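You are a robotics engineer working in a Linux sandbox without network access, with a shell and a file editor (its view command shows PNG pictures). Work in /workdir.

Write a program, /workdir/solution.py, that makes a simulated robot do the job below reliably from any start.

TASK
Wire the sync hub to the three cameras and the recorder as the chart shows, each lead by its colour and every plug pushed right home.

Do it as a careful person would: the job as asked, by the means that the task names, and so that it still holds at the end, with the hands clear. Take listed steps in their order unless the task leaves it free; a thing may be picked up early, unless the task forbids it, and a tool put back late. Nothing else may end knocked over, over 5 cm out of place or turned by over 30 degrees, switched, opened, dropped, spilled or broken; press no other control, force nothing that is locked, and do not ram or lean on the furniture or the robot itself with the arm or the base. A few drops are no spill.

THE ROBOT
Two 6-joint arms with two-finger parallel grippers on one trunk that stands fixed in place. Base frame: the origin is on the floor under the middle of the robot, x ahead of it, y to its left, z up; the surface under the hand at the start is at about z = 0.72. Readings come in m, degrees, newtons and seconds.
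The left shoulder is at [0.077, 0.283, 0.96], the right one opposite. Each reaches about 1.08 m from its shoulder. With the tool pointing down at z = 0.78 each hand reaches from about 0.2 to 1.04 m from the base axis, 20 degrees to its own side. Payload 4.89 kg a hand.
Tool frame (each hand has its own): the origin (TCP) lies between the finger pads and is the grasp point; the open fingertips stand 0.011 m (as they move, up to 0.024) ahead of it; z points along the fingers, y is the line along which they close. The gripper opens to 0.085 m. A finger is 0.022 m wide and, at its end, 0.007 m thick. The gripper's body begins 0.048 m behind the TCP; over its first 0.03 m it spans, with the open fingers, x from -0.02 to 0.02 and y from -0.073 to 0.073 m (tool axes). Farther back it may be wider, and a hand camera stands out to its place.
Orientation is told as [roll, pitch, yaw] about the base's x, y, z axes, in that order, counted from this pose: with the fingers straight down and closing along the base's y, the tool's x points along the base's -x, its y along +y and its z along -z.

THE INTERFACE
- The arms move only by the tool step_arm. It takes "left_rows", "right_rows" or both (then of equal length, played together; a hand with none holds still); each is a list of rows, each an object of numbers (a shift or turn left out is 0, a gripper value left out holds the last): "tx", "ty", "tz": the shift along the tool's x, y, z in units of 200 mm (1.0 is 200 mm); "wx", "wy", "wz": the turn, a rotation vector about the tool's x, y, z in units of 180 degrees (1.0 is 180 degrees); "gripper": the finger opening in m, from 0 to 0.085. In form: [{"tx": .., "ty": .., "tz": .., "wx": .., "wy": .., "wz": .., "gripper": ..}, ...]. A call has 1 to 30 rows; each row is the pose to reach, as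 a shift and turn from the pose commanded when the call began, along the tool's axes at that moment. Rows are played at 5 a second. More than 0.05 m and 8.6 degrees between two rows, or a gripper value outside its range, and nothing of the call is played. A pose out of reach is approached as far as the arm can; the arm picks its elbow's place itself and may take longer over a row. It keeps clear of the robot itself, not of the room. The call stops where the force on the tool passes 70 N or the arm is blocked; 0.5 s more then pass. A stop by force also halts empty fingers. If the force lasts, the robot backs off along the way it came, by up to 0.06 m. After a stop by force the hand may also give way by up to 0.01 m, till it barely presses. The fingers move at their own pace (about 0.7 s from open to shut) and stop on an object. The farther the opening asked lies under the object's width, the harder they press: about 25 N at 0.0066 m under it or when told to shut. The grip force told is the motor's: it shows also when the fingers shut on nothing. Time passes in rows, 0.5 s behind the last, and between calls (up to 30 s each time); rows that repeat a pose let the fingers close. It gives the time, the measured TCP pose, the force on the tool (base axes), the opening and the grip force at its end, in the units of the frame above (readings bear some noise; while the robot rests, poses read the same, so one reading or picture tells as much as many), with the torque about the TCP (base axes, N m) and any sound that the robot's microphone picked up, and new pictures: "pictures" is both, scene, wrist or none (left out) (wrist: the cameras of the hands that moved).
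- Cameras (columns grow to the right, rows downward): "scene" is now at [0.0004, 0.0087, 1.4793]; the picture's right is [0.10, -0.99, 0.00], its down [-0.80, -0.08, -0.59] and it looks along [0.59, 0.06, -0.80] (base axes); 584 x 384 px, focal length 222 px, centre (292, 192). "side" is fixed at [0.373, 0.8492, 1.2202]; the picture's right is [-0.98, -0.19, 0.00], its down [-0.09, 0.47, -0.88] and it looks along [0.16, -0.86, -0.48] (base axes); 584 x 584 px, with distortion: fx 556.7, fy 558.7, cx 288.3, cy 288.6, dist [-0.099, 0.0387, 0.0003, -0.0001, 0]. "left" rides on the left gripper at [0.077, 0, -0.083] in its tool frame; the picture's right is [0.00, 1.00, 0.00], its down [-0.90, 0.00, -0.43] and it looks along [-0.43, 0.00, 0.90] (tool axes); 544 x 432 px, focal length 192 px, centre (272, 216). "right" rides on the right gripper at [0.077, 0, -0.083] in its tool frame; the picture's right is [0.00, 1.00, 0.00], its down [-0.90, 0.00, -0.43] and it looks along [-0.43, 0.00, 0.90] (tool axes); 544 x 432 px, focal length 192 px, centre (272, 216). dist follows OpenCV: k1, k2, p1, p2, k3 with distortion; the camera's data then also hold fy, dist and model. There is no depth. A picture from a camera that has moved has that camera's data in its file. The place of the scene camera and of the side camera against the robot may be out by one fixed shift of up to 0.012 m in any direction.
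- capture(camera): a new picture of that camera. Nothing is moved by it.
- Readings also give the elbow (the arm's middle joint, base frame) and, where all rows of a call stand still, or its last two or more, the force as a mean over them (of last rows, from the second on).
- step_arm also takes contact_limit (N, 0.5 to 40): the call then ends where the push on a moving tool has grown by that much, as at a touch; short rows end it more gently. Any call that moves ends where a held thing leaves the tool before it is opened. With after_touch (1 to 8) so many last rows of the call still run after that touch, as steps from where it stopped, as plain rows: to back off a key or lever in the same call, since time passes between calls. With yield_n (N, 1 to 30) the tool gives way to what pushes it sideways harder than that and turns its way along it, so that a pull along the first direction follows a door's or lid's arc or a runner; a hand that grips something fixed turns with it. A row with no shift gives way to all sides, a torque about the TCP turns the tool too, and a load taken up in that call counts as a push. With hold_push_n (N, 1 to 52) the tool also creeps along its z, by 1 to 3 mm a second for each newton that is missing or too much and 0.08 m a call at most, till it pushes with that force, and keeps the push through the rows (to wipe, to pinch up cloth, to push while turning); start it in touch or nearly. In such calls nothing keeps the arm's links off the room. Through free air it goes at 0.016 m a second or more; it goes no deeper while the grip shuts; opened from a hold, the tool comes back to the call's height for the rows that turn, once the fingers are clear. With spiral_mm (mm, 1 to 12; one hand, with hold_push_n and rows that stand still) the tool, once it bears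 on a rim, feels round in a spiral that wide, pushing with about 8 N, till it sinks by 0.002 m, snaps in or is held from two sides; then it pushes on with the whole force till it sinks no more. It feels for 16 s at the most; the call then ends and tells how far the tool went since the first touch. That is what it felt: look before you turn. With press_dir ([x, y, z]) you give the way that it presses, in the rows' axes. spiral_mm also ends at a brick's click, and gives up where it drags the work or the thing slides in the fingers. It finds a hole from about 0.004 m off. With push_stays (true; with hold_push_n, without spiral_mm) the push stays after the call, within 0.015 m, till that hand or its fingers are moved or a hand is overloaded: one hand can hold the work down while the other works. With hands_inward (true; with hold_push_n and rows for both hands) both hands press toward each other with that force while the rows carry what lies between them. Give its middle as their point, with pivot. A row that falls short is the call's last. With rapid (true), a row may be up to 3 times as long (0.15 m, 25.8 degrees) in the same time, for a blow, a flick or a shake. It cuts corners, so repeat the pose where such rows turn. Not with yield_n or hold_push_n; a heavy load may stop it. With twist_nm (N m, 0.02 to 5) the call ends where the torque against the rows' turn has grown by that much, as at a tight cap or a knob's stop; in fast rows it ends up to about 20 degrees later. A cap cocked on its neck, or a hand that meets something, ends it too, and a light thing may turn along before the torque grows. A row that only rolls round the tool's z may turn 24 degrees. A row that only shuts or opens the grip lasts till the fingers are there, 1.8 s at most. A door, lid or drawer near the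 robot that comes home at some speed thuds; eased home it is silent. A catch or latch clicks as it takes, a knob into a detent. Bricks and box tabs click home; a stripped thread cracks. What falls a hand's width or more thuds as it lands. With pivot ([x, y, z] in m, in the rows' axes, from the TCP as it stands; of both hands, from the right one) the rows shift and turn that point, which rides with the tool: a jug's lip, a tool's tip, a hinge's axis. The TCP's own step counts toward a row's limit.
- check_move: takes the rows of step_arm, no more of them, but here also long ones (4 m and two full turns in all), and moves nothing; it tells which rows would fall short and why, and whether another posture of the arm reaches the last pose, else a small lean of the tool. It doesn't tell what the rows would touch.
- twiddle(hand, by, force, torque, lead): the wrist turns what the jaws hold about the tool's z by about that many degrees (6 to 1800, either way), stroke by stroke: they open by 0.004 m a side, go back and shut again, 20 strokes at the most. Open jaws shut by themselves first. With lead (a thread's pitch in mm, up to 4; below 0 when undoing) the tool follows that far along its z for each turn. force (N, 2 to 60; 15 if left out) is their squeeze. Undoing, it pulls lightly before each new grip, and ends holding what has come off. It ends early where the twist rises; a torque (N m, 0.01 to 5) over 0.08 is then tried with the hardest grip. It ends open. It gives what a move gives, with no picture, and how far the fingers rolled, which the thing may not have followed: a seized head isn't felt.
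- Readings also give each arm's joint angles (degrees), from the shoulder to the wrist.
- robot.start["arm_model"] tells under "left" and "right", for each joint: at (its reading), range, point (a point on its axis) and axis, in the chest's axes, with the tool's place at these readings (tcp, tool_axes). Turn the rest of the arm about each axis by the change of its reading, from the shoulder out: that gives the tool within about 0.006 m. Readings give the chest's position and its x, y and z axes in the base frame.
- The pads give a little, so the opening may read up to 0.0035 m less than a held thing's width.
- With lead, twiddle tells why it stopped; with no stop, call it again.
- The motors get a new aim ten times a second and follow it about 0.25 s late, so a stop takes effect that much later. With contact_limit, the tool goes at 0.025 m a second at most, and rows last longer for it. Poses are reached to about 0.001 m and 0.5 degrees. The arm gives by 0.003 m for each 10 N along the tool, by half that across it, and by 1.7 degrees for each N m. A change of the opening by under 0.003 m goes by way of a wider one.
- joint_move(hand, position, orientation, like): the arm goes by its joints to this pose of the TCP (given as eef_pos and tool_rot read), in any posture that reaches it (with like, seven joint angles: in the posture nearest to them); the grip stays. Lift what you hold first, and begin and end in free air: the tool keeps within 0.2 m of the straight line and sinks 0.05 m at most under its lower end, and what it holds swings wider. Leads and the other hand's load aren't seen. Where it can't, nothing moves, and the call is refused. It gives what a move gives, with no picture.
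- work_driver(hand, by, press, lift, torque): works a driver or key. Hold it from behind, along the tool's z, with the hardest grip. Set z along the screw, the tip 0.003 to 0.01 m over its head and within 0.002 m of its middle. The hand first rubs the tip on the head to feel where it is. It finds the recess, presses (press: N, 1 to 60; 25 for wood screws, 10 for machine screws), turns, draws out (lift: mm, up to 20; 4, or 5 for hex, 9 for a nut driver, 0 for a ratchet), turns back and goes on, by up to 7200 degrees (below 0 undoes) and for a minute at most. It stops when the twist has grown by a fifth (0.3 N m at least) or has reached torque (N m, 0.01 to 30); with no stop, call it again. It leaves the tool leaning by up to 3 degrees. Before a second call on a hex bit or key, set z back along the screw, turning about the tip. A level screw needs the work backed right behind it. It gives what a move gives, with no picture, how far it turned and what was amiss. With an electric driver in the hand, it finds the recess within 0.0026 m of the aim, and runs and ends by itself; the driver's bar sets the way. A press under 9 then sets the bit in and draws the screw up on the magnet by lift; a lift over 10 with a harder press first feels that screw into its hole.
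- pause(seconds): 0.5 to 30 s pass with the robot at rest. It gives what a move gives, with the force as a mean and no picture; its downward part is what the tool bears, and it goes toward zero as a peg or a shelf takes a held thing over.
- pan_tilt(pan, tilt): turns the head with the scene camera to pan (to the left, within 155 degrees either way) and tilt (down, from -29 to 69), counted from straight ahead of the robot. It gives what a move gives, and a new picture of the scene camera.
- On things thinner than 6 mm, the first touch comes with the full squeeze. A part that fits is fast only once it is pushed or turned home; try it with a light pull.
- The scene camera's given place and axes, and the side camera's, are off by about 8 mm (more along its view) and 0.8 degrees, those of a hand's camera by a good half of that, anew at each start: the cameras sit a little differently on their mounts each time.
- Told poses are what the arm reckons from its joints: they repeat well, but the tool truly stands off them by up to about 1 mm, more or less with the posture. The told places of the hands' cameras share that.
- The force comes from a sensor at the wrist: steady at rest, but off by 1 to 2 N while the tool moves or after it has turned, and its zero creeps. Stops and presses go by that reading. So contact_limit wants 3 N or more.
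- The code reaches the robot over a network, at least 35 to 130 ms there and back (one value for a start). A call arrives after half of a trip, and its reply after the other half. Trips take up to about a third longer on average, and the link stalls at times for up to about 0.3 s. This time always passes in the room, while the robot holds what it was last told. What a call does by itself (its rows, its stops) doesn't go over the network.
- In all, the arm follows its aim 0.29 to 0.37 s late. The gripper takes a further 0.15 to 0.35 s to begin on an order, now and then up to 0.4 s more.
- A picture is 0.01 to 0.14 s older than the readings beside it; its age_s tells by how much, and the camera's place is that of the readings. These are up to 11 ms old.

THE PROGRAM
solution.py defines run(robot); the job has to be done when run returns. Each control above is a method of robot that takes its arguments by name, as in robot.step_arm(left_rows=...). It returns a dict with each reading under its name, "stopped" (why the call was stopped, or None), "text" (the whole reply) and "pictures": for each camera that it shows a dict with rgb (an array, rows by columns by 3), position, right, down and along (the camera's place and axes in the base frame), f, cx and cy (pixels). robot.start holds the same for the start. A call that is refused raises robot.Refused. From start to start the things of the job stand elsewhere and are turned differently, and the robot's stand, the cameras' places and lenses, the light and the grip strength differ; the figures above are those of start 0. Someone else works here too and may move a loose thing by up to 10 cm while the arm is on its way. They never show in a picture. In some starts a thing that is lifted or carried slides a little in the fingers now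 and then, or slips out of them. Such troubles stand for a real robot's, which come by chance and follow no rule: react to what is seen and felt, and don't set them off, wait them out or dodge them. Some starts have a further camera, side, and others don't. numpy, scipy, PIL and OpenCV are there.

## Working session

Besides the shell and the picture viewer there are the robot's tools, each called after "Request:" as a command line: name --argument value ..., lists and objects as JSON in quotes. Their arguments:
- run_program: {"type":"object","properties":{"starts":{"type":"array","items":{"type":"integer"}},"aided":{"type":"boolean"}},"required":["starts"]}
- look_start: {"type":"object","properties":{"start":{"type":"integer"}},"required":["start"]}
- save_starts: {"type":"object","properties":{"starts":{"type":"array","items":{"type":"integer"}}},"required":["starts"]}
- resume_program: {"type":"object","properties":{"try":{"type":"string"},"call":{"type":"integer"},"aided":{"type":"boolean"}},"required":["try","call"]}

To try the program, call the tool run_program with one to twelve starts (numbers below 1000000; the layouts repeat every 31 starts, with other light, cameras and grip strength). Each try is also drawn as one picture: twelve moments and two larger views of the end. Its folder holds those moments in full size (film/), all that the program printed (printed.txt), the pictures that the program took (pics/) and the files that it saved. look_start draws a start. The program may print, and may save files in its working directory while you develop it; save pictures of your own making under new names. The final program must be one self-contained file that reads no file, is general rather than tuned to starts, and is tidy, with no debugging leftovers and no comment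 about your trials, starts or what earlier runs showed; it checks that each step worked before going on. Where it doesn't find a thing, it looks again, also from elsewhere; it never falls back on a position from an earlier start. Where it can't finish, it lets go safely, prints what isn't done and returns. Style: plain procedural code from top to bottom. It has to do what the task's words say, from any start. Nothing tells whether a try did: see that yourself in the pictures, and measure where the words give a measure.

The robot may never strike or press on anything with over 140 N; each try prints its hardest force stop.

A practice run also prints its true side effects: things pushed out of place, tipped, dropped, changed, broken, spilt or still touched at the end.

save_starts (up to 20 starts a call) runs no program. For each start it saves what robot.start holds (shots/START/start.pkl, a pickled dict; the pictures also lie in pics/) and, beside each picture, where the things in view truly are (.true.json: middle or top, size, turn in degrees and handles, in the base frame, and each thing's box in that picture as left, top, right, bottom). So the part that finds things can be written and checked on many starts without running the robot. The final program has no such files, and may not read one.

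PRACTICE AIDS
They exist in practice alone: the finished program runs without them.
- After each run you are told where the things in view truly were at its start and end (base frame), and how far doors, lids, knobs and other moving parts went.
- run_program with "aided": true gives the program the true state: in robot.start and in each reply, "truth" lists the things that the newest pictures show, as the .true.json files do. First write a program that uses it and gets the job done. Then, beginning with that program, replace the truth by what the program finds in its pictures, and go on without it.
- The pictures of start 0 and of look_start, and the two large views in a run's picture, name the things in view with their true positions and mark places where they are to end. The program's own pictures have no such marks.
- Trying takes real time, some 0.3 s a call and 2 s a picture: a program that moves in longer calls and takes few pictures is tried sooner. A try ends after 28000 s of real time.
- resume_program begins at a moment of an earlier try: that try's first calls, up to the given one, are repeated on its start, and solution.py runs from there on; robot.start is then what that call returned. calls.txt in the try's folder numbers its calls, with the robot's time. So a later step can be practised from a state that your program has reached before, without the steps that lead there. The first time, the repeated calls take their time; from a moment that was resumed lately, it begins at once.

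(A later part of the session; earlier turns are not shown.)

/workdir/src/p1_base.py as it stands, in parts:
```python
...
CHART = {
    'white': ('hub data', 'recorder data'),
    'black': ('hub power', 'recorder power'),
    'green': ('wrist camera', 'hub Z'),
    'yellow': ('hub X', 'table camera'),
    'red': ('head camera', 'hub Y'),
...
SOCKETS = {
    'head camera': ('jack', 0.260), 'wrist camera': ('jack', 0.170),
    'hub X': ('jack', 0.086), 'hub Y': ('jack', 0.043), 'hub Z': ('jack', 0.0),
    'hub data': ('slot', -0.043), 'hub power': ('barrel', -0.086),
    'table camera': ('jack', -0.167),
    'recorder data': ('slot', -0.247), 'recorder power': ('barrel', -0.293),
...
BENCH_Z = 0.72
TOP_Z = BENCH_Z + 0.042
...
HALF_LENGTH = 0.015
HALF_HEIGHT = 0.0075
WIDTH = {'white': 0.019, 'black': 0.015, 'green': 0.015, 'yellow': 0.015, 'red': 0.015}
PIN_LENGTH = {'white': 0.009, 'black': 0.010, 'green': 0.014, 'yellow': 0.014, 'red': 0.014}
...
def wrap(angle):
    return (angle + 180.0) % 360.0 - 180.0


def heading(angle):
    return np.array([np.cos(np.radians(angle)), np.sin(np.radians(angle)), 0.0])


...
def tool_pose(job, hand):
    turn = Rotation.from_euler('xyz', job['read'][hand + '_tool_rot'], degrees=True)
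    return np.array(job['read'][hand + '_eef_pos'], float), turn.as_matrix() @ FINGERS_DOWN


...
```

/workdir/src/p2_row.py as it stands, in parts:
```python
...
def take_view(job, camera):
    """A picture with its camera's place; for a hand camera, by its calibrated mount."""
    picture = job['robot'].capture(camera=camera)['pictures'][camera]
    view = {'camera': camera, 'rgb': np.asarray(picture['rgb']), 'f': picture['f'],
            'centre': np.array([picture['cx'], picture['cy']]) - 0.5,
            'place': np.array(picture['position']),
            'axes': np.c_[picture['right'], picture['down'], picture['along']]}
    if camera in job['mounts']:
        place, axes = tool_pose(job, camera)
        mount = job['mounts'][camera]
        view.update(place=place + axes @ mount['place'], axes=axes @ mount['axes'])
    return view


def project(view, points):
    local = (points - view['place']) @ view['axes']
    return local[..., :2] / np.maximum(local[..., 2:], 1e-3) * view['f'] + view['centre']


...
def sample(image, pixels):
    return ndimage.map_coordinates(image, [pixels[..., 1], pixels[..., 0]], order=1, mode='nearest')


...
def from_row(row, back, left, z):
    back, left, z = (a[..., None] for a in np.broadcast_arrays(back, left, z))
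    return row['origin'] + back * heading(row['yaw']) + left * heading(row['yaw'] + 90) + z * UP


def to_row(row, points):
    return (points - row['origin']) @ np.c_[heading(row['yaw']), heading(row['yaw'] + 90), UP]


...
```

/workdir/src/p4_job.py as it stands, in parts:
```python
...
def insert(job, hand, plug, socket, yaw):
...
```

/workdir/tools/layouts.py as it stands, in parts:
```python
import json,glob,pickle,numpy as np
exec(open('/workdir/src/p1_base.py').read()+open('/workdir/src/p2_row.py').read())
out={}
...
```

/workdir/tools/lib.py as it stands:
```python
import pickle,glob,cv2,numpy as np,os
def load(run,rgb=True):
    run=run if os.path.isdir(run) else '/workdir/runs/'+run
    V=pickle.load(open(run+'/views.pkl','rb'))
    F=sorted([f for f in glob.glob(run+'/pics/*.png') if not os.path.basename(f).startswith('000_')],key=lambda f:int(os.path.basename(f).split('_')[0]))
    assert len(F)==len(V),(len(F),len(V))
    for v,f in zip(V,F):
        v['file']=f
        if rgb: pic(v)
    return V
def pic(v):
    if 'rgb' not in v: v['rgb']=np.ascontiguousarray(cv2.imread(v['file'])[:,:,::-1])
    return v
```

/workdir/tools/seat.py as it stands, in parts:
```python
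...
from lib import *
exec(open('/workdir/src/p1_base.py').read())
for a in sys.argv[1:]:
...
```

View /workdir/v/a.png

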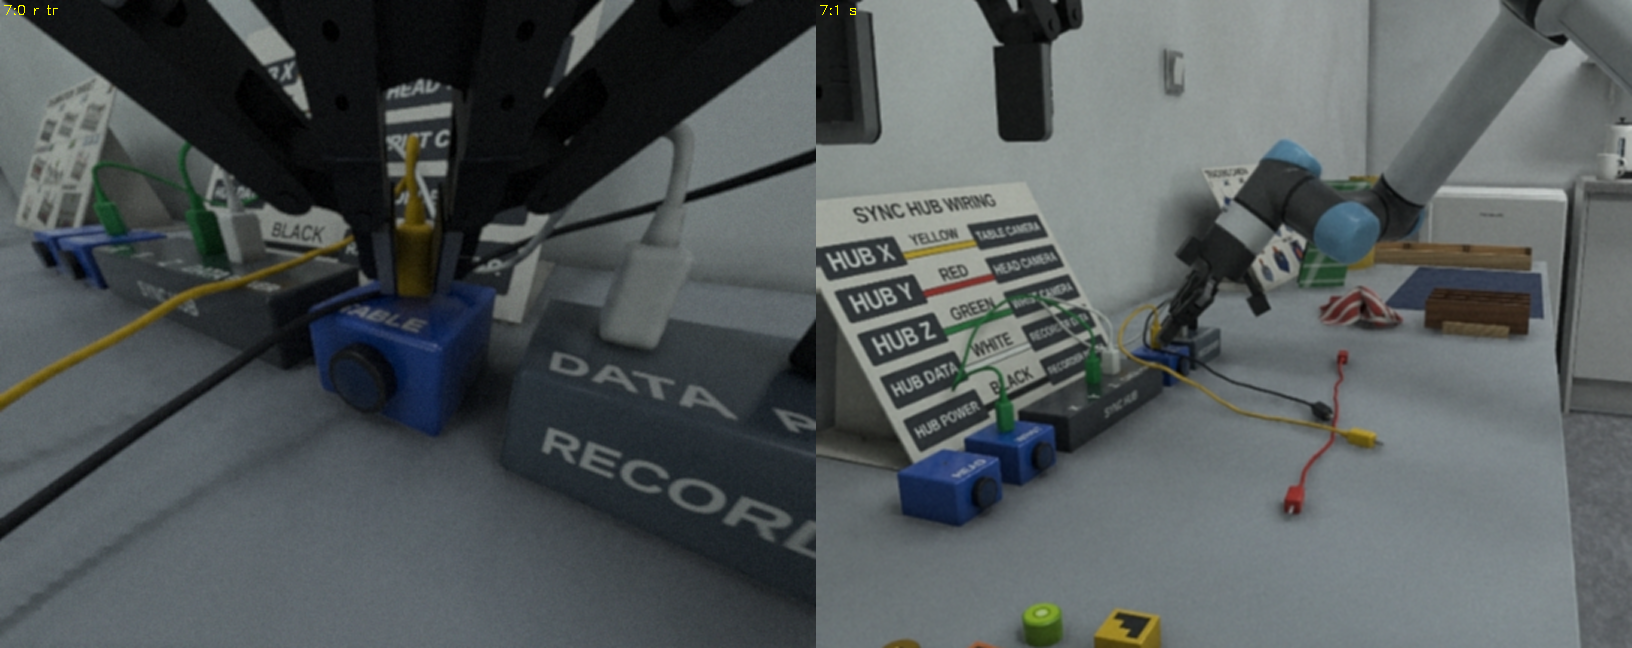

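```bash
cd /workdir
cat > /tmp/c.py <<'E'
import sys;sys.path.insert(0,'/workdir/tools')
from lib import *
exec(open('src/p1_base.py').read()+open('src/p2_row.py').read())
np.set_printoptions(precision=2,suppress=True,linewidth=170)
S={c:[] for c in CHART};BB=[]
def go(v):
    r=v['row'];g=from_row(r,np.arange(-0.35,-0.08,0.01)[:,None],np.arange(-0.35,0.35,0.01),0.72);px=project(v,g).astype(np.float32)
    for t in v['truth']:
        if 'plug' in t['name'] and t['centre'][2]<0.73:
            c=np.array(t['centre'])+[0,0,0.0075]
            if np.hypot(*(c-v['place'])[:2])>0.25: continue
            p=project(v,c)
            if not(20<p[0]<520 and 20<p[1]<400): continue
            x,y=np.round(p).astype(int);B=np.median(v['rgb'][y-18:y+19,x-18:x+19].reshape(-1,3),0)
            S[t['name'].split()[0]].append(v['rgb'][y-1:y+2,x-1:x+2].reshape(-1,3).mean(0)/B);BB.append(B)
for s in (0,1,3,5,7,14,16,17,18,20,27,30):
    V=pickle.load(open(f'v/cal{s}.pkl','rb'))
    for v in V[1:3]: go(v)
for c in S: print(c,len(S[c]),*np.percentile(S[c],[2,20,50,80,98],axis=0))
print(np.percentile(BB,[0,20,50,80,100],axis=0))
E
python3 /tmp/c.py; python3 tools/show.py 008_start18 4 0.8 9 10 12 13 22 23 31 32 50 51 41 42
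```

```text
white 24 [1.49 1.45 1.38] [1.5  1.47 1.41] [1.55 1.51 1.45] [1.6  1.55 1.51] [1.66 1.65 1.59]
black 22 [0.3  0.31 0.32] [0.34 0.35 0.35] [0.36 0.36 0.37] [0.37 0.37 0.39] [0.41 0.41 0.42]
green 23 [0.35 0.85 0.48] [0.38 0.93 0.5 ] [0.43 0.98 0.55] [0.47 1.06 0.62] [0.58 1.21 0.77]
yellow 23 [1.4  1.11 0.28] [1.45 1.14 0.29] [1.5  1.2  0.33] [1.56 1.24 0.36] [2.17 1.6  0.44]
red 24 [1.16 0.38 0.34] [1.2  0.41 0.37] [1.23 0.47 0.43] [1.29 0.5  0.46] [1.33 0.62 0.58]
[[ 47.  62.  57.]
 [ 86.  92.  98.]
 [103. 107. 109.]
 [116. 124. 130.]
 [142. 153. 160.]]
```

View /workdir/v/a.png

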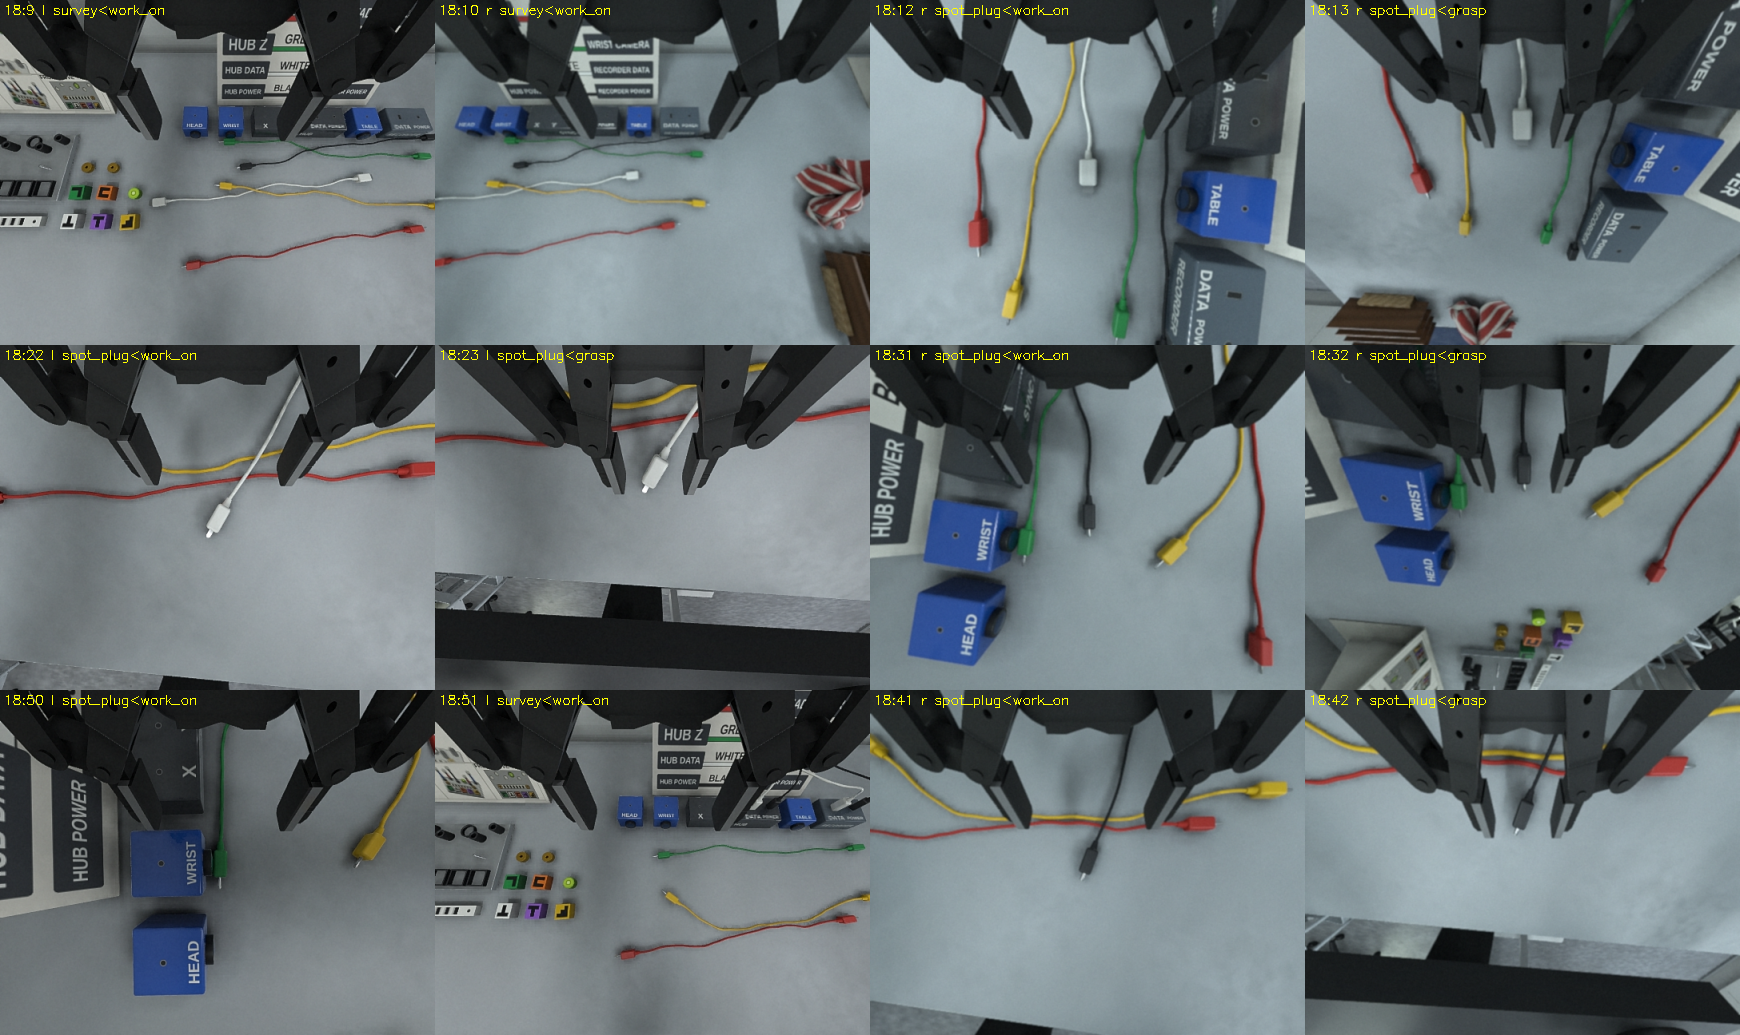

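```bash
cd /workdir && cat > src/p3_plugs.py <<'E'
# ---------------------------------------------------------------- finding plugs
# A plug is its colour, the centre of its body and the bearing of its pin.

# What hides the bench: the devices (row coordinates) and the open gripper's +y half (tool frame).
DEVICE_BOXES = [((-0.037, 0.2), (left - half, left + half), (BENCH_Z, TOP_Z)) for left, half in
                ((0.26, 0.03), (0.17, 0.03), (0.0, 0.111), (-0.167, 0.03), (-0.27, 0.049))]
DEVICE_BOXES += [((-0.047, 0.0), (left - 0.013, left + 0.013), (BENCH_Z + 0.008, TOP_Z - 0.008))
                 for name, (_, left) in SOCKETS.items() if 'camera' in name]
GRIPPER_BOXES = [((-0.012, 0.012), (0.042, 0.056), (-0.025, 0.012)),
                 ((-0.02, 0.012), (0.036, 0.075), (-0.07, -0.024)),
                 ((-0.03, 0.012), (0.0, 0.075), (-0.11, -0.046))]


def colour_scores(view, grid, usable):
    """For each lead, how much each point of a grid has its colour: 0 for bare bench, 1 for a plug."""
    pixels = project(view, grid).astype(np.float32)
    image = cv2.remap(view['rgb'], pixels, None, cv2.INTER_LINEAR)
    _, nearest = ndimage.distance_transform_edt(~ndimage.binary_erosion(usable, iterations=3), return_indices=True)
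    mirrored = np.clip(2 * nearest - np.indices(usable.shape), 0, np.array(usable.shape)[:, None, None] - 1)
    filled = np.where(usable[..., None], image, np.median(image[usable], axis=0).astype(np.uint8))[tuple(mirrored)]
    size = int(0.04 / np.linalg.norm(grid[0, 1] - grid[0, 0])) * 2 + 1
    red, green, blue = cv2.split(image / (cv2.medianBlur(filled, size) + np.float32(1)))
    least, most = np.min([red, green, blue], axis=0), np.max([red, green, blue], axis=0)
    scores = {'white': (least - 1.08 - np.maximum(most - least - 0.15, 0)) / 0.2,
              'black': (0.72 - most - np.maximum(most - least - 0.05, 0) * 1.5) / 0.25,
              'green': (np.minimum(green - red, 1.3 * (green - blue)) - 0.05) / 0.3,
              'yellow': (np.minimum(green - blue, red - blue) - 0.1) / 0.5,
              'red': (red - green - 1.2 * abs(green - blue) - 0.07) / 0.42}
    return {colour: np.clip(score, 0, 1) * usable for colour, score in scores.items()}


def bench_scores(job, view, grid):
    """The colour scores of a grid over the bench, left at 0 where the view doesn't show the bench."""
    hidden = np.zeros(view['rgb'].shape[:2], np.uint8)
    corners = [from_row(job['row'], *np.array(list(itertools.product(*box))).T) for box in DEVICE_BOXES]
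    place, axes = view['tool']
    corners += [place + (np.array(list(itertools.product(*box))) * [1, side, 1]) @ axes.T
                for box in GRIPPER_BOXES for side in (1, -1)]
    for points in corners:
        if np.all((points - view['place']) @ view['axes'][:, 2] > 0.001):
            cv2.fillConvexPoly(hidden, cv2.convexHull(np.round(project(view, points)).astype(np.int32)), 1)
    hidden = cv2.remap(cv2.dilate(hidden, np.ones((3, 3))), project(view, grid).astype(np.float32), None,
                       cv2.INTER_NEAREST, borderValue=1)
    if hidden.mean() > 0.9:
        return dict.fromkeys(CHART, np.zeros(hidden.shape, np.float32))
    return colour_scores(view, grid, hidden == 0)


def plug_template(width, angle, cell, slack):
    """Weights that give 1 on a plug's body with nothing of its colour beside it."""
    steps = np.arange(-int(0.03 / cell), int(0.03 / cell) + 1) * cell
    along = abs(steps[:, None] * np.cos(angle) + steps * np.sin(angle))
    across = abs(steps * np.cos(angle) - steps[:, None] * np.sin(angle))
    outside = np.maximum(along - HALF_LENGTH, across - width / 2)
    body = np.clip(0.5 - outside / cell, 0, 1)
    rim = np.clip(1 - abs(outside - slack) / 0.003, 0, 1) * (across > 0.005)
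    return (body / body.sum() - rim / rim.sum()).astype(np.float32)


def cable_strength(score, cell, index, angle):
    """How plainly a cable leaves the plug at this index in this direction."""
    along = np.arange(0.024, 0.056, 0.004)[:, None]
    across = np.linspace(-1, 1, 15) * (0.3 * along - 0.002)
    points = np.stack([along * np.sin(angle) + across * np.cos(angle), along * np.cos(angle) - across * np.sin(angle)], -1)
    return np.mean(np.minimum(sample(score, index[::-1] + points / cell).max(axis=1), 0.5)) * 2


def plugs_in(job, colour, grid, score, slack):
    """The plugs of a colour on a grid that runs along the row's axes, the plainest first."""
    cell = np.linalg.norm(grid[0, 1] - grid[0, 0])
    angles = np.radians(np.arange(0, 180, 10))
    soft = cv2.GaussianBlur(score, (0, 0), 0.001 / cell)
    fits = np.array([cv2.filter2D(soft, -1, plug_template(WIDTH[colour], angle, cell, slack),
                                  borderType=cv2.BORDER_CONSTANT) for angle in angles])
    best = fits.max(axis=0)
    plugs = []
    for index in np.argwhere((best > 0.4) & (best == ndimage.maximum_filter(best, int(0.028 / cell)))):
        near = np.s_[max(index[0] - 4, 0):index[0] + 5, max(index[1] - 4, 0):index[1] + 5]
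        weights = np.maximum(fits[(slice(None), *near)] - best[tuple(index)] + 0.08, 0)
        centre = np.tensordot(weights.sum(axis=0), grid[near], 2) / weights.sum()
        axis = np.angle(weights.sum(axis=(1, 2)) @ np.exp(2j * angles)) / 2
        (cable, away), (stray, _) = sorted([(cable_strength(score, cell, index, a), a) for a in (axis, axis + np.pi)], reverse=True)
        if cable > 0.3:
            plugs.append({'colour': colour, 'centre': np.r_[centre[:2], BENCH_Z + HALF_HEIGHT],
                          'angle': wrap(job['row']['yaw'] + np.degrees(away) + 180),
                          'dbg': (best[tuple(index)], cable, stray),  #dev
                          'plainness': best[tuple(index)] + 0.3 * (cable - stray)})
    return sorted(plugs, key=lambda plug: -plug['plainness'])


def plugs_on_bench(job, colour, views):
    """The plugs of a colour in views from high above; notes where the other leads lie."""
    grid = from_row(job['row'], np.arange(-0.5, 0.03, 0.0015)[:, None], np.arange(-0.53, 0.53, 0.0015), BENCH_Z + 0.009)
    found, others = [], np.zeros(grid.shape[:2], bool)
    for view in views:
        scores = bench_scores(job, view, grid)
        steep = np.linalg.norm((grid - view['place'])[..., :2], axis=2) < view['place'][2] - BENCH_Z
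        found += plugs_in(job, colour, grid, scores.pop(colour) * steep, 0.006)
        others |= steep & (np.max(list(scores.values()), axis=0) > 0.5)
    job['others'] = grid[others]
    plugs = []
    for plug in sorted(found, key=lambda plug: -plug['plainness']):
        if all(np.linalg.norm(plug['centre'] - other['centre']) > 0.02 for other in plugs):
            plugs.append(plug)
    return plugs


def plug_from_close(job, plug, view):
    """The plug as a close view shows it, or None if it isn't there."""
    back, left, _ = to_row(job['row'], plug['centre'])
    steps = np.arange(-0.08, 0.08, 0.0008)
    grid = from_row(job['row'], back + steps[:, None], left + steps, BENCH_Z + 0.009)
    plugs = plugs_in(job, plug['colour'], grid, bench_scores(job, view, grid)[plug['colour']], 0.004)
    return next((seen for seen in plugs if np.linalg.norm(seen['centre'] - plug['centre']) < 0.03), None)


E
python3 - <<'E'
s=open('/workdir/src/p1_base.py').read()
s=s.replace("view.update(place=place + axes @ mount['place'], axes=axes @ mount['axes'])","view.update(place=place + axes @ mount['place'], axes=axes @ mount['axes'], tool=(place, axes))")
open('/workdir/src/p1_base.py','w').write(s)
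s=open('/workdir/src/p2_row.py').read()
s=s.replace("view.update(place=place + axes @ mount['place'], axes=axes @ mount['axes'])","view.update(place=place + axes @ mount['place'], axes=axes @ mount['axes'], tool=(place, axes))")
open('/workdir/src/p2_row.py','w').write(s)
E
cat > tools/t_survey.py <<'E'
import sys,time;sys.path.insert(0,'/workdir/tools')
from lib import *
exec(''.join(open(f'/workdir/src/{f}.py').read() for f in ('p1_base','p2_row','p3_plugs')))
np.set_printoptions(precision=2,suppress=True,linewidth=170)
def sets(a):
    if a=='cal':
        for f in sorted(glob.glob('/workdir/v/cal*.pkl')): yield f[11:-4],pickle.load(open(f,'rb'))[1:3]
    else:
        for run in sorted(glob.glob('/workdir/runs/'+a)):
            try: V=load(run,False)
            except Exception: continue
            I=[i for i,v in enumerate(V) if v['camera']=='left' and v['tag'].startswith('survey')]
            for i in I[::int(os.environ.get('STEP',1))]: yield run[14:]+':%d'%i,[pic(dict(V[i])),pic(dict(V[i+1]))]
G={c:[] for c in CHART};t0=time.time();n=0
for a in sys.argv[1:]:
  for name,vs in sets(a):
    job={'row':vs[0]['row']}
    for v in vs: v['tool']=tool_pose(v,v['camera'])
    for c in CHART:
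        T=np.unique([t['centre'] for v in vs for t in v['truth'] if t['name']==c+' plug' and t['centre'][2]<0.75],axis=0)
        if not len(T): continue
        P=plugs_on_bench(job,c,vs);used=set();n+=1
        for k,p in enumerate(P):
            d=np.linalg.norm((T-p['centre']-heading(p['angle'])*(PIN_LENGTH[c]-0.01)/2)[:,:2],axis=1)
            if d.min()<0.012:
                used.add(d.argmin());G[c].append([d.min()*1000,*p['dbg']])
                if p['dbg'][1]-p['dbg'][2]<0.3 or d.min()>0.006: print(name,c,'weak',to_row(job['row'],p['centre'])[:2],round(p['angle']),np.array(p['dbg']),round(d.min()*1000,1))
            else: print(name,c,'FALSE rank',k,'of',len(T),to_row(job['row'],p['centre'])[:2],np.array(p['dbg']))
        for i in range(len(T)):
            if i not in used: print(name,c,'MISS',to_row(job['row'],T[i]))
for c in G: print(c,len(G[c]),*np.percentile(G[c],[0,5,50,95,100],axis=0).T)
print((time.time()-t0)/n)
E
STEP=1 python3 tools/t_survey.py cal '008*' > /tmp/o.txt; wc -l /tmp/o.txt; head -50 /tmp/o.txt; tail -6 /tmp/o.txt
```

```text
0 /tmp/o.txtTraceback (most recent call last):
  File "/workdir/tools/t_survey.py", line 16, in <module>
    for name,vs in sets(a):
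                   ~~~~^^^
  File "/workdir/tools/t_survey.py", line 7, in sets
    for f in sorted(glob.glob('/workdir/v/cal*.pkl')): yield f[11:-4],pickle.load(open(f,'rb'))[1:3]
                                                                      ~~~~~~~~~~~~~~~~~~~~~~~~~^^^^^
KeyError: slice(1, 3, None)
```

```bash
cd /workdir && sed -i "s#v/cal\*.pkl#v/cal[0-9]*.pkl#" tools/t_survey.py; python3 tools/t_survey.py cal '008*' > /tmp/o.txt; wc -l /tmp/o.txt; head -50 /tmp/o.txt; tail -6 /tmp/o.txt
```

```text
260 /tmp/o.txt
cal0 black FALSE rank 2 of 2 [-0.01 -0.21] [0.88 1.   0.07]
cal0 black FALSE rank 3 of 2 [-0.01 -0.12] [0.62 1.   0.06]
cal0 black FALSE rank 4 of 2 [0.01 0.12] [0.57 1.   0.2 ]
cal0 black FALSE rank 5 of 2 [ 0.01 -0.12] [0.61 1.   0.73]
cal1 black FALSE rank 2 of 2 [ 0.01 -0.21] [0.88 1.   0.74]
cal1 black FALSE rank 3 of 2 [-0.01  0.12] [0.6  1.   0.19]
cal1 black FALSE rank 4 of 2 [0.01 0.12] [0.6  1.   0.85]
cal1 black FALSE rank 5 of 2 [ 0.01 -0.12] [0.46 1.   0.69]
cal14 white FALSE rank 2 of 2 [-0.25  0.53] [0.42 0.45 0.  ]
cal14 black FALSE rank 2 of 2 [-0.    0.12] [0.76 1.   0.13]
cal14 black FALSE rank 3 of 2 [ 0.01 -0.21] [0.91 1.   0.64]
cal14 black FALSE rank 4 of 2 [-0.01 -0.12] [0.48 1.   0.07]
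cal16 black FALSE rank 2 of 2 [-0.01 -0.12] [0.69 1.   0.  ]
cal16 black FALSE rank 3 of 2 [ 0.01 -0.21] [0.87 1.   0.79]
cal16 black FALSE rank 4 of 2 [0.02 0.21] [0.62 1.   0.88]
cal17 black FALSE rank 2 of 2 [-0.01 -0.21] [0.88 1.   0.06]
cal17 black FALSE rank 3 of 2 [-0.01  0.12] [0.61 1.   0.03]
cal17 black FALSE rank 4 of 2 [-0.   -0.12] [0.64 1.   0.21]
cal18 black FALSE rank 1 of 2 [ 0.01 -0.21] [0.88 1.   0.74]
cal18 black FALSE rank 2 of 2 [-0.01 -0.12] [0.59 1.   0.14]
cal18 black FALSE rank 3 of 2 [-0.    0.12] [0.6  1.   0.45]
cal18 black MISS [-0.04 -0.35  0.73]
cal20 black FALSE rank 2 of 2 [-0.01 -0.21] [0.91 1.   0.16]
cal20 black FALSE rank 3 of 2 [-0.01 -0.12] [0.63 1.   0.14]
cal20 black FALSE rank 4 of 2 [-0.14 -0.11] [0.5 1.  0. ]
cal20 black FALSE rank 5 of 2 [0.01 0.12] [0.5  0.88 0.01]
cal27 white FALSE rank 2 of 2 [-0.26  0.52] [0.46 0.41 0.  ]
cal27 black FALSE rank 2 of 2 [-0.01 -0.21] [0.88 1.   0.08]
cal27 black FALSE rank 3 of 2 [-0.    0.12] [0.6  1.   0.01]
cal27 black FALSE rank 4 of 2 [ 0.   -0.12] [0.53 1.   0.33]
cal27 black FALSE rank 5 of 2 [0.02 0.22] [0.51 1.   0.66]
cal3 white FALSE rank 2 of 2 [-0.22  0.52] [0.48 1.   0.59]
cal3 white FALSE rank 3 of 2 [-0.26  0.52] [0.42 0.55 0.  ]
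cal3 black FALSE rank 2 of 2 [ 0.01 -0.21] [0.92 1.   0.63]
cal3 black FALSE rank 3 of 2 [-0.01 -0.12] [0.62 1.   0.06]
cal3 black FALSE rank 4 of 2 [0.01 0.12] [0.62 1.   0.47]
cal3 black FALSE rank 5 of 2 [ 0.01 -0.12] [0.6  1.   0.72]
cal3 black FALSE rank 6 of 2 [-0.19  0.51] [0.46 0.32 0.  ]
cal30 black FALSE rank 1 of 2 [-0.01 -0.21] [0.85 1.   0.  ]
cal30 black FALSE rank 3 of 2 [0.01 0.12] [0.6  1.   0.25]
cal30 black FALSE rank 4 of 2 [-0.01 -0.12] [0.48 1.   0.  ]
cal30 yellow FALSE rank 2 of 2 [-0.15 -0.12] [0.46 0.8  0.  ]
cal5 white FALSE rank 2 of 2 [-0.26  0.52] [0.46 0.31 0.  ]
cal5 black FALSE rank 2 of 2 [ 0.01 -0.21] [0.89 1.   0.69]
cal5 black FALSE rank 3 of 2 [-0.    0.12] [0.73 1.   0.25]
cal5 black FALSE rank 4 of 2 [-0.01 -0.12] [0.47 1.   0.  ]
cal7 white MISS [-0.21 -0.19  0.73]
cal7 black FALSE rank 2 of 2 [-0.01  0.12] [0.7  1.   0.04]
cal7 black FALSE rank 3 of 2 [ 0.01 -0.21] [0.91 1.   0.79]
cal7 black FALSE rank 4 of 2 [-0.01 -0.12] [0.59 1.   0.07]
white 39 [0.48 0.66 1.33 5.38 8.53] [0.66 0.66 0.86 0.9  0.91] [0.86 0.98 1.   1.   1.  ] [0.   0.   0.   0.   0.12]
black 70 [0.43 0.89 2.29 5.26 6.84] [0.8  0.85 0.94 0.96 0.97] [0.68 0.88 1.   1.   1.  ] [0.   0.   0.   0.04 0.25]
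green 129 [ 0.29  0.91  2.2   8.08 11.79] [0.55 0.67 0.92 0.94 0.95] [0.54 0.76 1.   1.   1.  ] [0. 0. 0. 0. 0.]
yellow 132 [0.29 0.69 1.98 3.42 5.89] [0.82 0.84 0.91 0.95 0.95] [0.39 0.81 1.   1.   1.  ] [0.   0.   0.   0.   0.25]
red 156 [0.3  0.74 1.81 2.66 3.12] [0.88 0.89 0.91 0.93 0.93] [0.62 0.99 1.   1.   1.  ] [0. 0. 0. 0. 0.]
0.5077726724859956
```

```bash
cd /workdir && python3 - <<'E'
s=open('/workdir/src/p3_plugs.py').read()
a=s.index('DEVICE_BOXES = [');b=s.index('DEVICE_BOXES +=')
s=s[:a]+"DEVICE_BOXES = [((-0.037, 0.1), (-0.319, 0.29), (BENCH_Z, TOP_Z))]\n"+s[b:]
s=s.replace("""    for points in corners:
        if np.all((points - view['place']) @ view['axes'][:, 2] > 0.001):
            cv2.fillConvexPoly(hidden, cv2.convexHull(np.round(project(view, points)).astype(np.int32)), 1)
""","XX")
a=s.index('def bench_scores');b=s.index('    if hidden.mean()')
s=s[:a]+'''def behind_box(eye, points, box):
    """Which points a box hides from an eye."""
    crossings = (np.array(box).T[:, None, None] - eye) / (points - eye + 1e-9)
    entry, leaving = crossings.min(axis=0).max(axis=-1), crossings.max(axis=0).min(axis=-1)
    return (entry < leaving) & (entry < 1) & (leaving > 0)


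def bench_scores(job, view, grid):
    """The colour scores of a grid over the bench, left at 0 where the view doesn't show the bench."""
    hidden = np.any(abs(project(view, grid) - view['centre']) > view['centre'], axis=2)
    for box in DEVICE_BOXES:
        hidden |= behind_box(to_row(job['row'], view['place']), to_row(job['row'], grid), box)
    place, axes = view['tool']
    for box, mirror in itertools.product(GRIPPER_BOXES, ([1, 1, 1], [1, -1, 1])):
        hidden |= behind_box((view['place'] - place) @ axes * mirror, (grid - place) @ axes * mirror, box)
'''+s[b:].replace('hidden == 0','~hidden')
s=s.replace("(0.042, 0.056), (-0.025, 0.012)","(0.0415, 0.057), (-0.025, 0.013)")
open('/workdir/src/p3_plugs.py','w').write(s)
E
python3 tools/t_survey.py cal '008*' > /tmp/o.txt; wc -l /tmp/o.txt; head -n -6 /tmp/o.txt | head -60; tail -6 /tmp/o.txt
```

```text
Still running in the background as job /tmp/bash_jobs.1000/0a31f162bc70 (pid 2979).
```

```bash
cd /workdir && kill -- -$(cat /tmp/bash_jobs.1000/0a31f162bc70/pid); python3 - <<'E'
s=open('/workdir/src/p3_plugs.py').read()
a=s.index('    crossings = ');b=s.index('def bench_scores')
s=s[:a]+'''    entry, leaving = 0.0, 1.0
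    for axis, limits in enumerate(box):
        low, high = ((limit - eye[axis]) / (points[..., axis] - eye[axis] + 1e-9) for limit in limits)
        entry, leaving = np.maximum(entry, np.minimum(low, high)), np.minimum(leaving, np.maximum(low, high))
    return entry < leaving


'''+s[b:]
s=s.replace('''    for box in DEVICE_BOXES:
        hidden |= behind_box(to_row(job['row'], view['place']), to_row(job['row'], grid), box)
    place, axes = view['tool']
    for box, mirror in itertools.product(GRIPPER_BOXES, ([1, 1, 1], [1, -1, 1])):
        hidden |= behind_box((view['place'] - place) @ axes * mirror, (grid - place) @ axes * mirror, box)
''','''    hidden |= behind_boxes(to_row(job['row'], view['place']), to_row(job['row'], grid), DEVICE_BOXES)
    place, axes = view['tool']
    for half in (axes, axes * [1, -1, 1]):
        hidden |= behind_boxes((view['place'] - place) @ half, (grid - place) @ half, GRIPPER_BOXES)
''')
a=s.index('def behind_box(');b=s.index('def bench_scores')
s=s[:a]+'''def behind_boxes(eye, points, boxes):
    """Which points of a grid the boxes hide from an eye."""
    rays = np.moveaxis(points - eye + 1e-9, -1, 0).astype(np.float32, order='C')
    hidden = False
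    for box in boxes:
        low, high = np.float32(np.transpose(box) - eye)[..., None, None] / rays
        hidden |= np.minimum(low, high).max(axis=0, initial=0) < np.maximum(low, high).min(axis=0, initial=1)
    return hidden


'''+s[b:]
open('/workdir/src/p3_plugs.py','w').write(s)
E
STEP=2 timeout 500 python3 tools/t_survey.py cal '008*' > /tmp/o.txt; wc -l /tmp/o.txt; head -n -6 /tmp/o.txt | head -60; tail -6 /tmp/o.txt
```

```text
69 /tmp/o.txt
cal1 black FALSE rank 2 of 2 [-0.04 -0.09] [0.51 1.   0.16]
cal14 white FALSE rank 2 of 2 [-0.25  0.53] [0.42 0.45 0.  ]
cal18 black FALSE rank 2 of 2 [-0.04 -0.26] [0.42 1.   0.89]
cal20 black FALSE rank 2 of 2 [-0.14 -0.11] [0.5 1.  0. ]
cal27 white FALSE rank 2 of 2 [-0.26  0.52] [0.46 0.41 0.  ]
cal3 white FALSE rank 2 of 2 [-0.22  0.52] [0.48 1.   0.59]
cal3 white FALSE rank 3 of 2 [-0.26  0.52] [0.42 0.55 0.  ]
cal3 black FALSE rank 2 of 2 [-0.19  0.51] [0.46 0.32 0.  ]
cal30 yellow FALSE rank 2 of 2 [-0.15 -0.12] [0.46 0.8  0.  ]
cal5 white FALSE rank 2 of 2 [-0.26  0.52] [0.46 0.31 0.  ]
cal7 white MISS [-0.21 -0.19  0.73]
008_start0:9 black weak [-0.05  0.33] 80 [0.9 1.  0. ] 6.1
008_start0:9 black FALSE rank 2 of 2 [-0.05  0.27] [0.44 1.   0.34]
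008_start0:9 black FALSE rank 3 of 2 [-0.19  0.51] [0.43 0.42 0.  ]
008_start0:28 black FALSE rank 2 of 2 [-0.19  0.51] [0.42 0.41 0.  ]
008_start0:57 green MISS [-0.25  0.08  0.73]
008_start0:57 yellow MISS [-0.05  0.13  0.73]
008_start0:57 red MISS [-0.28  0.17  0.73]
008_start0:79 yellow FALSE rank 1 of 1 [-0.05 -0.09] [0.4 1.  0. ]
008_start16:9 yellow FALSE rank 2 of 2 [-0.19  0.4 ] [0.78 0.31 0.  ]
008_start16:28 white FALSE rank 0 of 1 [-0.07 -0.12] [0.46 0.5  0.25]
008_start16:28 white MISS [ 0.04 -0.12  0.73]
008_start16:28 yellow FALSE rank 2 of 2 [-0.19  0.4 ] [0.79 0.37 0.  ]
008_start16:36 white FALSE rank 0 of 1 [-0.08 -0.15] [0.5  0.5  0.08]
008_start16:36 white FALSE rank 1 of 1 [-0.07 -0.12] [0.5  0.5  0.13]
008_start16:36 white MISS [ 0.04 -0.12  0.73]
008_start16:36 green FALSE rank 2 of 2 [-0.07  0.09] [0.4 1.  1. ]
008_start16:36 yellow FALSE rank 2 of 2 [-0.19  0.4 ] [0.77 0.34 0.  ]
008_start16:50 white FALSE rank 0 of 1 [-0.07 -0.12] [0.45 0.5  0.12]
008_start16:50 white MISS [ 0.04 -0.12  0.73]
008_start16:50 yellow FALSE rank 2 of 2 [-0.19  0.4 ] [0.77 0.32 0.  ]
008_start16:69 white FALSE rank 0 of 1 [-0.06 -0.12] [0.43 0.62 0.03]
008_start16:69 white MISS [ 0.04 -0.12  0.73]
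008_start16:69 yellow FALSE rank 2 of 2 [-0.19  0.4 ] [0.78 0.37 0.  ]
008_start16:78 white FALSE rank 0 of 1 [-0.06 -0.12] [0.43 0.59 0.12]
008_start16:78 white MISS [ 0.04 -0.12  0.73]
008_start16:78 yellow FALSE rank 2 of 2 [-0.19  0.4 ] [0.79 0.35 0.  ]
008_start16:86 white FALSE rank 0 of 1 [-0.06 -0.13] [0.41 0.62 0.02]
008_start16:86 white MISS [ 0.04 -0.12  0.73]
008_start16:86 yellow FALSE rank 2 of 2 [-0.19  0.4 ] [0.79 0.38 0.  ]
008_start16:105 white MISS [ 0.04 -0.12  0.73]
008_start16:124 white MISS [ 0.04 -0.12  0.73]
008_start18:9 black FALSE rank 1 of 2 [-0.04 -0.33] [0.8 1.  0. ]
008_start18:9 black FALSE rank 2 of 2 [-0.04 -0.26] [0.48 1.   0.81]
008_start18:9 black MISS [-0.04 -0.35  0.73]
008_start18:28 black FALSE rank 1 of 2 [-0.04 -0.33] [0.75 1.   0.  ]
008_start18:28 black FALSE rank 2 of 2 [-0.04 -0.27] [0.5  1.   0.97]
008_start18:28 black MISS [-0.04 -0.35  0.73]
008_start21:9 white FALSE rank 2 of 2 [-0.26  0.52] [0.42 0.52 0.  ]
008_start21:9 green weak [-0.04  0.34] 83 [0.84 0.96 0.  ] 8.7
008_start21:29 white FALSE rank 1 of 1 [-0.22  0.52] [0.44 1.   0.7 ]
008_start21:29 green weak [-0.04  0.34] 82 [0.82 0.99 0.  ] 10.9
008_start21:41 green weak [-0.04  0.34] 82 [0.83 1.   0.  ] 10.5
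008_start21:60 green weak [-0.04  0.34] 82 [0.84 0.95 0.  ] 9.4
008_start7:9 white MISS [-0.21 -0.19  0.73]
008_start7:9 black weak [-0.21 -0.16] -108 [0.91 1.   0.  ] 6.6
008_start7:9 yellow FALSE rank 2 of 2 [-0.19  0.4 ] [0.78 0.34 0.  ]
008_start7:28 yellow FALSE rank 2 of 2 [-0.19  0.4 ] [0.78 0.32 0.  ]
008_start7:28 yellow FALSE rank 3 of 2 [-0.16  0.16] [0.43 0.82 0.  ]
008_start7:41 black FALSE rank 0 of 1 [-0.26 -0.13] [0.93 0.93 0.18]
white 33 [0.48 0.63 1.24 2.39 4.62] [0.81 0.82 0.86 0.9  0.91] [0.86 0.98 1.   1.   1.  ] [0.   0.   0.   0.   0.01]
black 50 [0.43 0.8  2.16 5.12 6.57] [0.83 0.89 0.94 0.96 0.97] [0.68 0.9  1.   1.   1.  ] [0.   0.   0.   0.03 0.25]
green 79 [ 0.29  0.93  2.21  4.64 10.87] [0.74 0.84 0.93 0.95 0.95] [0.53 0.84 1.   1.   1.  ] [0. 0. 0. 0. 0.]
yellow 80 [0.29 0.69 1.87 3.   4.63] [0.86 0.87 0.91 0.95 0.95] [0.64 0.83 1.   1.   1.  ] [0.   0.   0.   0.   0.25]
red 92 [0.3  0.73 1.86 2.59 3.08] [0.89 0.9  0.91 0.93 0.93] [0.97 1.   1.   1.   1.  ] [0. 0. 0. 0. 0.]
0.5523290383188348
```

```bash
cd /workdir && python3 - <<'E'
s=open('/workdir/src/p3_plugs.py').read()
s=s.replace("np.arange(0.024, 0.056, 0.004)","np.arange(0.024, 0.066, 0.004)").replace("return np.mean(np.minimum(sample(score, index[::-1] + points / cell).max(axis=1), 0.5)) * 2","return min(2 * np.median(sample(score, index[::-1] + points / cell).max(axis=1)), 1.0)").replace("(best > 0.4)","(best > 0.58)")
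open('/workdir/src/p3_plugs.py','w').write(s)
E
cat > tools/t_close.py <<'E'
import sys,time;sys.path.insert(0,'/workdir/tools')
from lib import *
exec(''.join(open(f'/workdir/src/{f}.py').read() for f in ('p1_base','p2_row','p3_plugs')))
np.set_printoptions(precision=2,suppress=True,linewidth=170)
G={}
for a in sys.argv[1:]:
  for run in sorted(glob.glob('/workdir/runs/'+a)):
    try: V=load(run,False)
    except Exception: continue
    for i,v in enumerate(V):
        if not v['tag'].startswith('spot'): continue
        v=pic(dict(v));job={'row':v['row']};p,R=v['tool']=tool_pose(v,v['camera']);kind='grasp' in v['tag']
        aim=p+R@[-.007,0,.023] if kind else v['place']
        t=min([t for t in v['truth'] if 'plug' in t['name']],key=lambda t:np.hypot(*(t['centre']-aim)[:2]));c=t['name'].split()[0]
        q=plug_from_close(job,dict(colour=c,centre=np.array(t['centre'])),v)
        if q is None: print(run[-9:],i,c,'none');continue
        e=(q['centre']-t['centre']+heading(q['angle'])*(PIN_LENGTH[c]-0.01)/2)*1000
        da=wrap(q['angle']-t['yaw']-90)
        G.setdefault((c,kind),[]).append([e@heading(q['angle']),e@heading(q['angle']+90),da if abs(da)<6 else np.nan,*q['dbg']])
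        if np.hypot(*e[:2])>2.5: print(run[-9:],i,c,kind,np.array(G[c,kind][-1]))
for k in sorted(G): print(k,len(G[k]),*np.nanpercentile(G[k],[0,50,100],axis=0).T)
E
python3 tools/t_close.py '008*'; python3 tools/show.py 008_start7 3 1 41 42 43; python3 - <<'E'
import sys;sys.path.insert(0,'/workdir/tools')
from lib import *
V=load('008_start7',False);print([t for t in V[41]['truth'] if t['name']=='black plug'])
import glob
F=sorted(glob.glob('/workdir/runs/008_start28/pics/*.png'));print(F)
a=cv2.imread('/workdir/v/a.png');b=np.hstack([cv2.resize(cv2.imread(f)[::-1,::-1],(408,324)) for f in F if 'left' in f or 'right' in f][-5:-1])
cv2.imwrite('/workdir/v/a.png',np.vstack([a,b]))
E
```

```text
08_start0 13 white True [2.55 0.99 0.55 0.88 1.   0.  ]
08_start0 31 black False [-2.09  1.58 -4.4   0.82  1.    0.  ]
08_start0 56 green none
8_start16 13 white none
8_start16 31 white none
8_start16 35 white none
8_start16 39 white none
8_start16 73 green none
8_start18 22 white False [2.26 1.43  nan 0.72 1.   0.  ]
8_start18 23 white True [3.73 1.78  nan 0.72 1.   0.  ]
8_start18 42 black none
8_start21 23 white True [ 3.06 -0.6   0.59  0.86  1.    0.  ]
8_start21 33 white True [-3.21 -0.63   nan  0.94  1.    0.  ]
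8_start21 78 green True [-2.63 -0.08   nan  0.92  1.    0.  ]
08_start7 23 white True [ 4.7  -1.44   nan  0.73  1.    0.  ]
08_start7 31 black False [-1.03 -2.74  0.3   0.85  1.    0.  ]
08_start7 32 black True [-1.3  -2.78  1.5   0.88  1.    0.  ]
('black', False) 9 [-2.09 -1.07 -0.41] [-2.74  0.06  1.58] [-4.43 -1.76  3.93] [0.79 0.87 0.91] [1. 1. 1.] [0. 0. 0.]
('black', True) 8 [-1.82 -1.3   0.11] [-2.78 -0.03  0.43] [-4.8   0.64  4.16] [0.75 0.84 0.9 ] [1. 1. 1.] [0. 0. 0.]
('green', False) 21 [-1.71 -0.4   0.49] [-0.89  0.03  1.59] [-0.61 -0.13  4.57] [0.9  0.91 0.92] [1. 1. 1.] [0. 0. 0.]
('green', True) 8 [-2.63  0.65  0.87] [-0.58 -0.13  1.22] [-0.51  0.49  4.02] [0.9  0.91 0.93] [1. 1. 1.] [0. 0. 0.]
('red', False) 10 [-1.55 -0.31  0.81] [-0.49 -0.    1.67] [-2.36 -0.43  2.48] [0.9  0.92 0.93] [1. 1. 1.] [0. 0. 0.]
('red', True) 10 [-0.68  0.57  1.28] [-0.51  0.21  1.42] [-1.9  -0.01  2.44] [0.91 0.92 0.93] [1. 1. 1.] [0. 0. 0.]
('white', False) 11 [-1.37  0.42  2.26] [-1.22 -0.01  1.43] [-0.5  -0.01  1.84] [0.7  0.84 0.88] [1. 1. 1.] [0. 0. 0.]
('white', True) 10 [-3.21  1.55  4.7 ] [-1.44 -0.58  1.81] [-0.44  0.55  2.11] [0.65 0.82 0.94] [0.83 1.   1.  ] [0. 0. 0.]
('yellow', False) 10 [-1.84 -0.37  0.16] [-0.97  0.3   1.04] [-3.64  0.14  0.98] [0.89 0.9  0.92] [1. 1. 1.] [0. 0. 0.]
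('yellow', True) 10 [-1.2   0.34  1.03] [-1.06  0.32  0.58] [-3.4   0.33  0.85] [0.89 0.9  0.93] [1. 1. 1.] [0. 0. 0.]
[{'name': 'black plug', 'centre': [0.866, -0.593, 0.778], 'size': [0.015, 0.015, 0.05], 'yaw': 121.0, 'tilt': 2, 'foot_top_z': [0.752, 0.803]}, {'name': 'black plug', 'centre': [0.604, -0.412, 0.744], 'size': [0.015, 0.015, 0.05], 'yaw': -42.0, 'tilt': 24, 'foot_top_z': [0.718, 0.771]}]
['/workdir/runs/008_start28/pics/000_left.png', '/workdir/runs/008_start28/pics/000_right.png', '/workdir/runs/008_start28/pics/000_scene.png', '/workdir/runs/008_start28/pics/000_side.png', '/workdir/runs/008_start28/pics/002_scene.png', '/workdir/runs/008_start28/pics/005_left.png', '/workdir/runs/008_start28/pics/006_right.png', '/workdir/runs/008_start28/pics/008_left.png', '/workdir/runs/008_start28/pics/009_right.png', '/workdir/runs/008_start28/pics/012_left.png']
```

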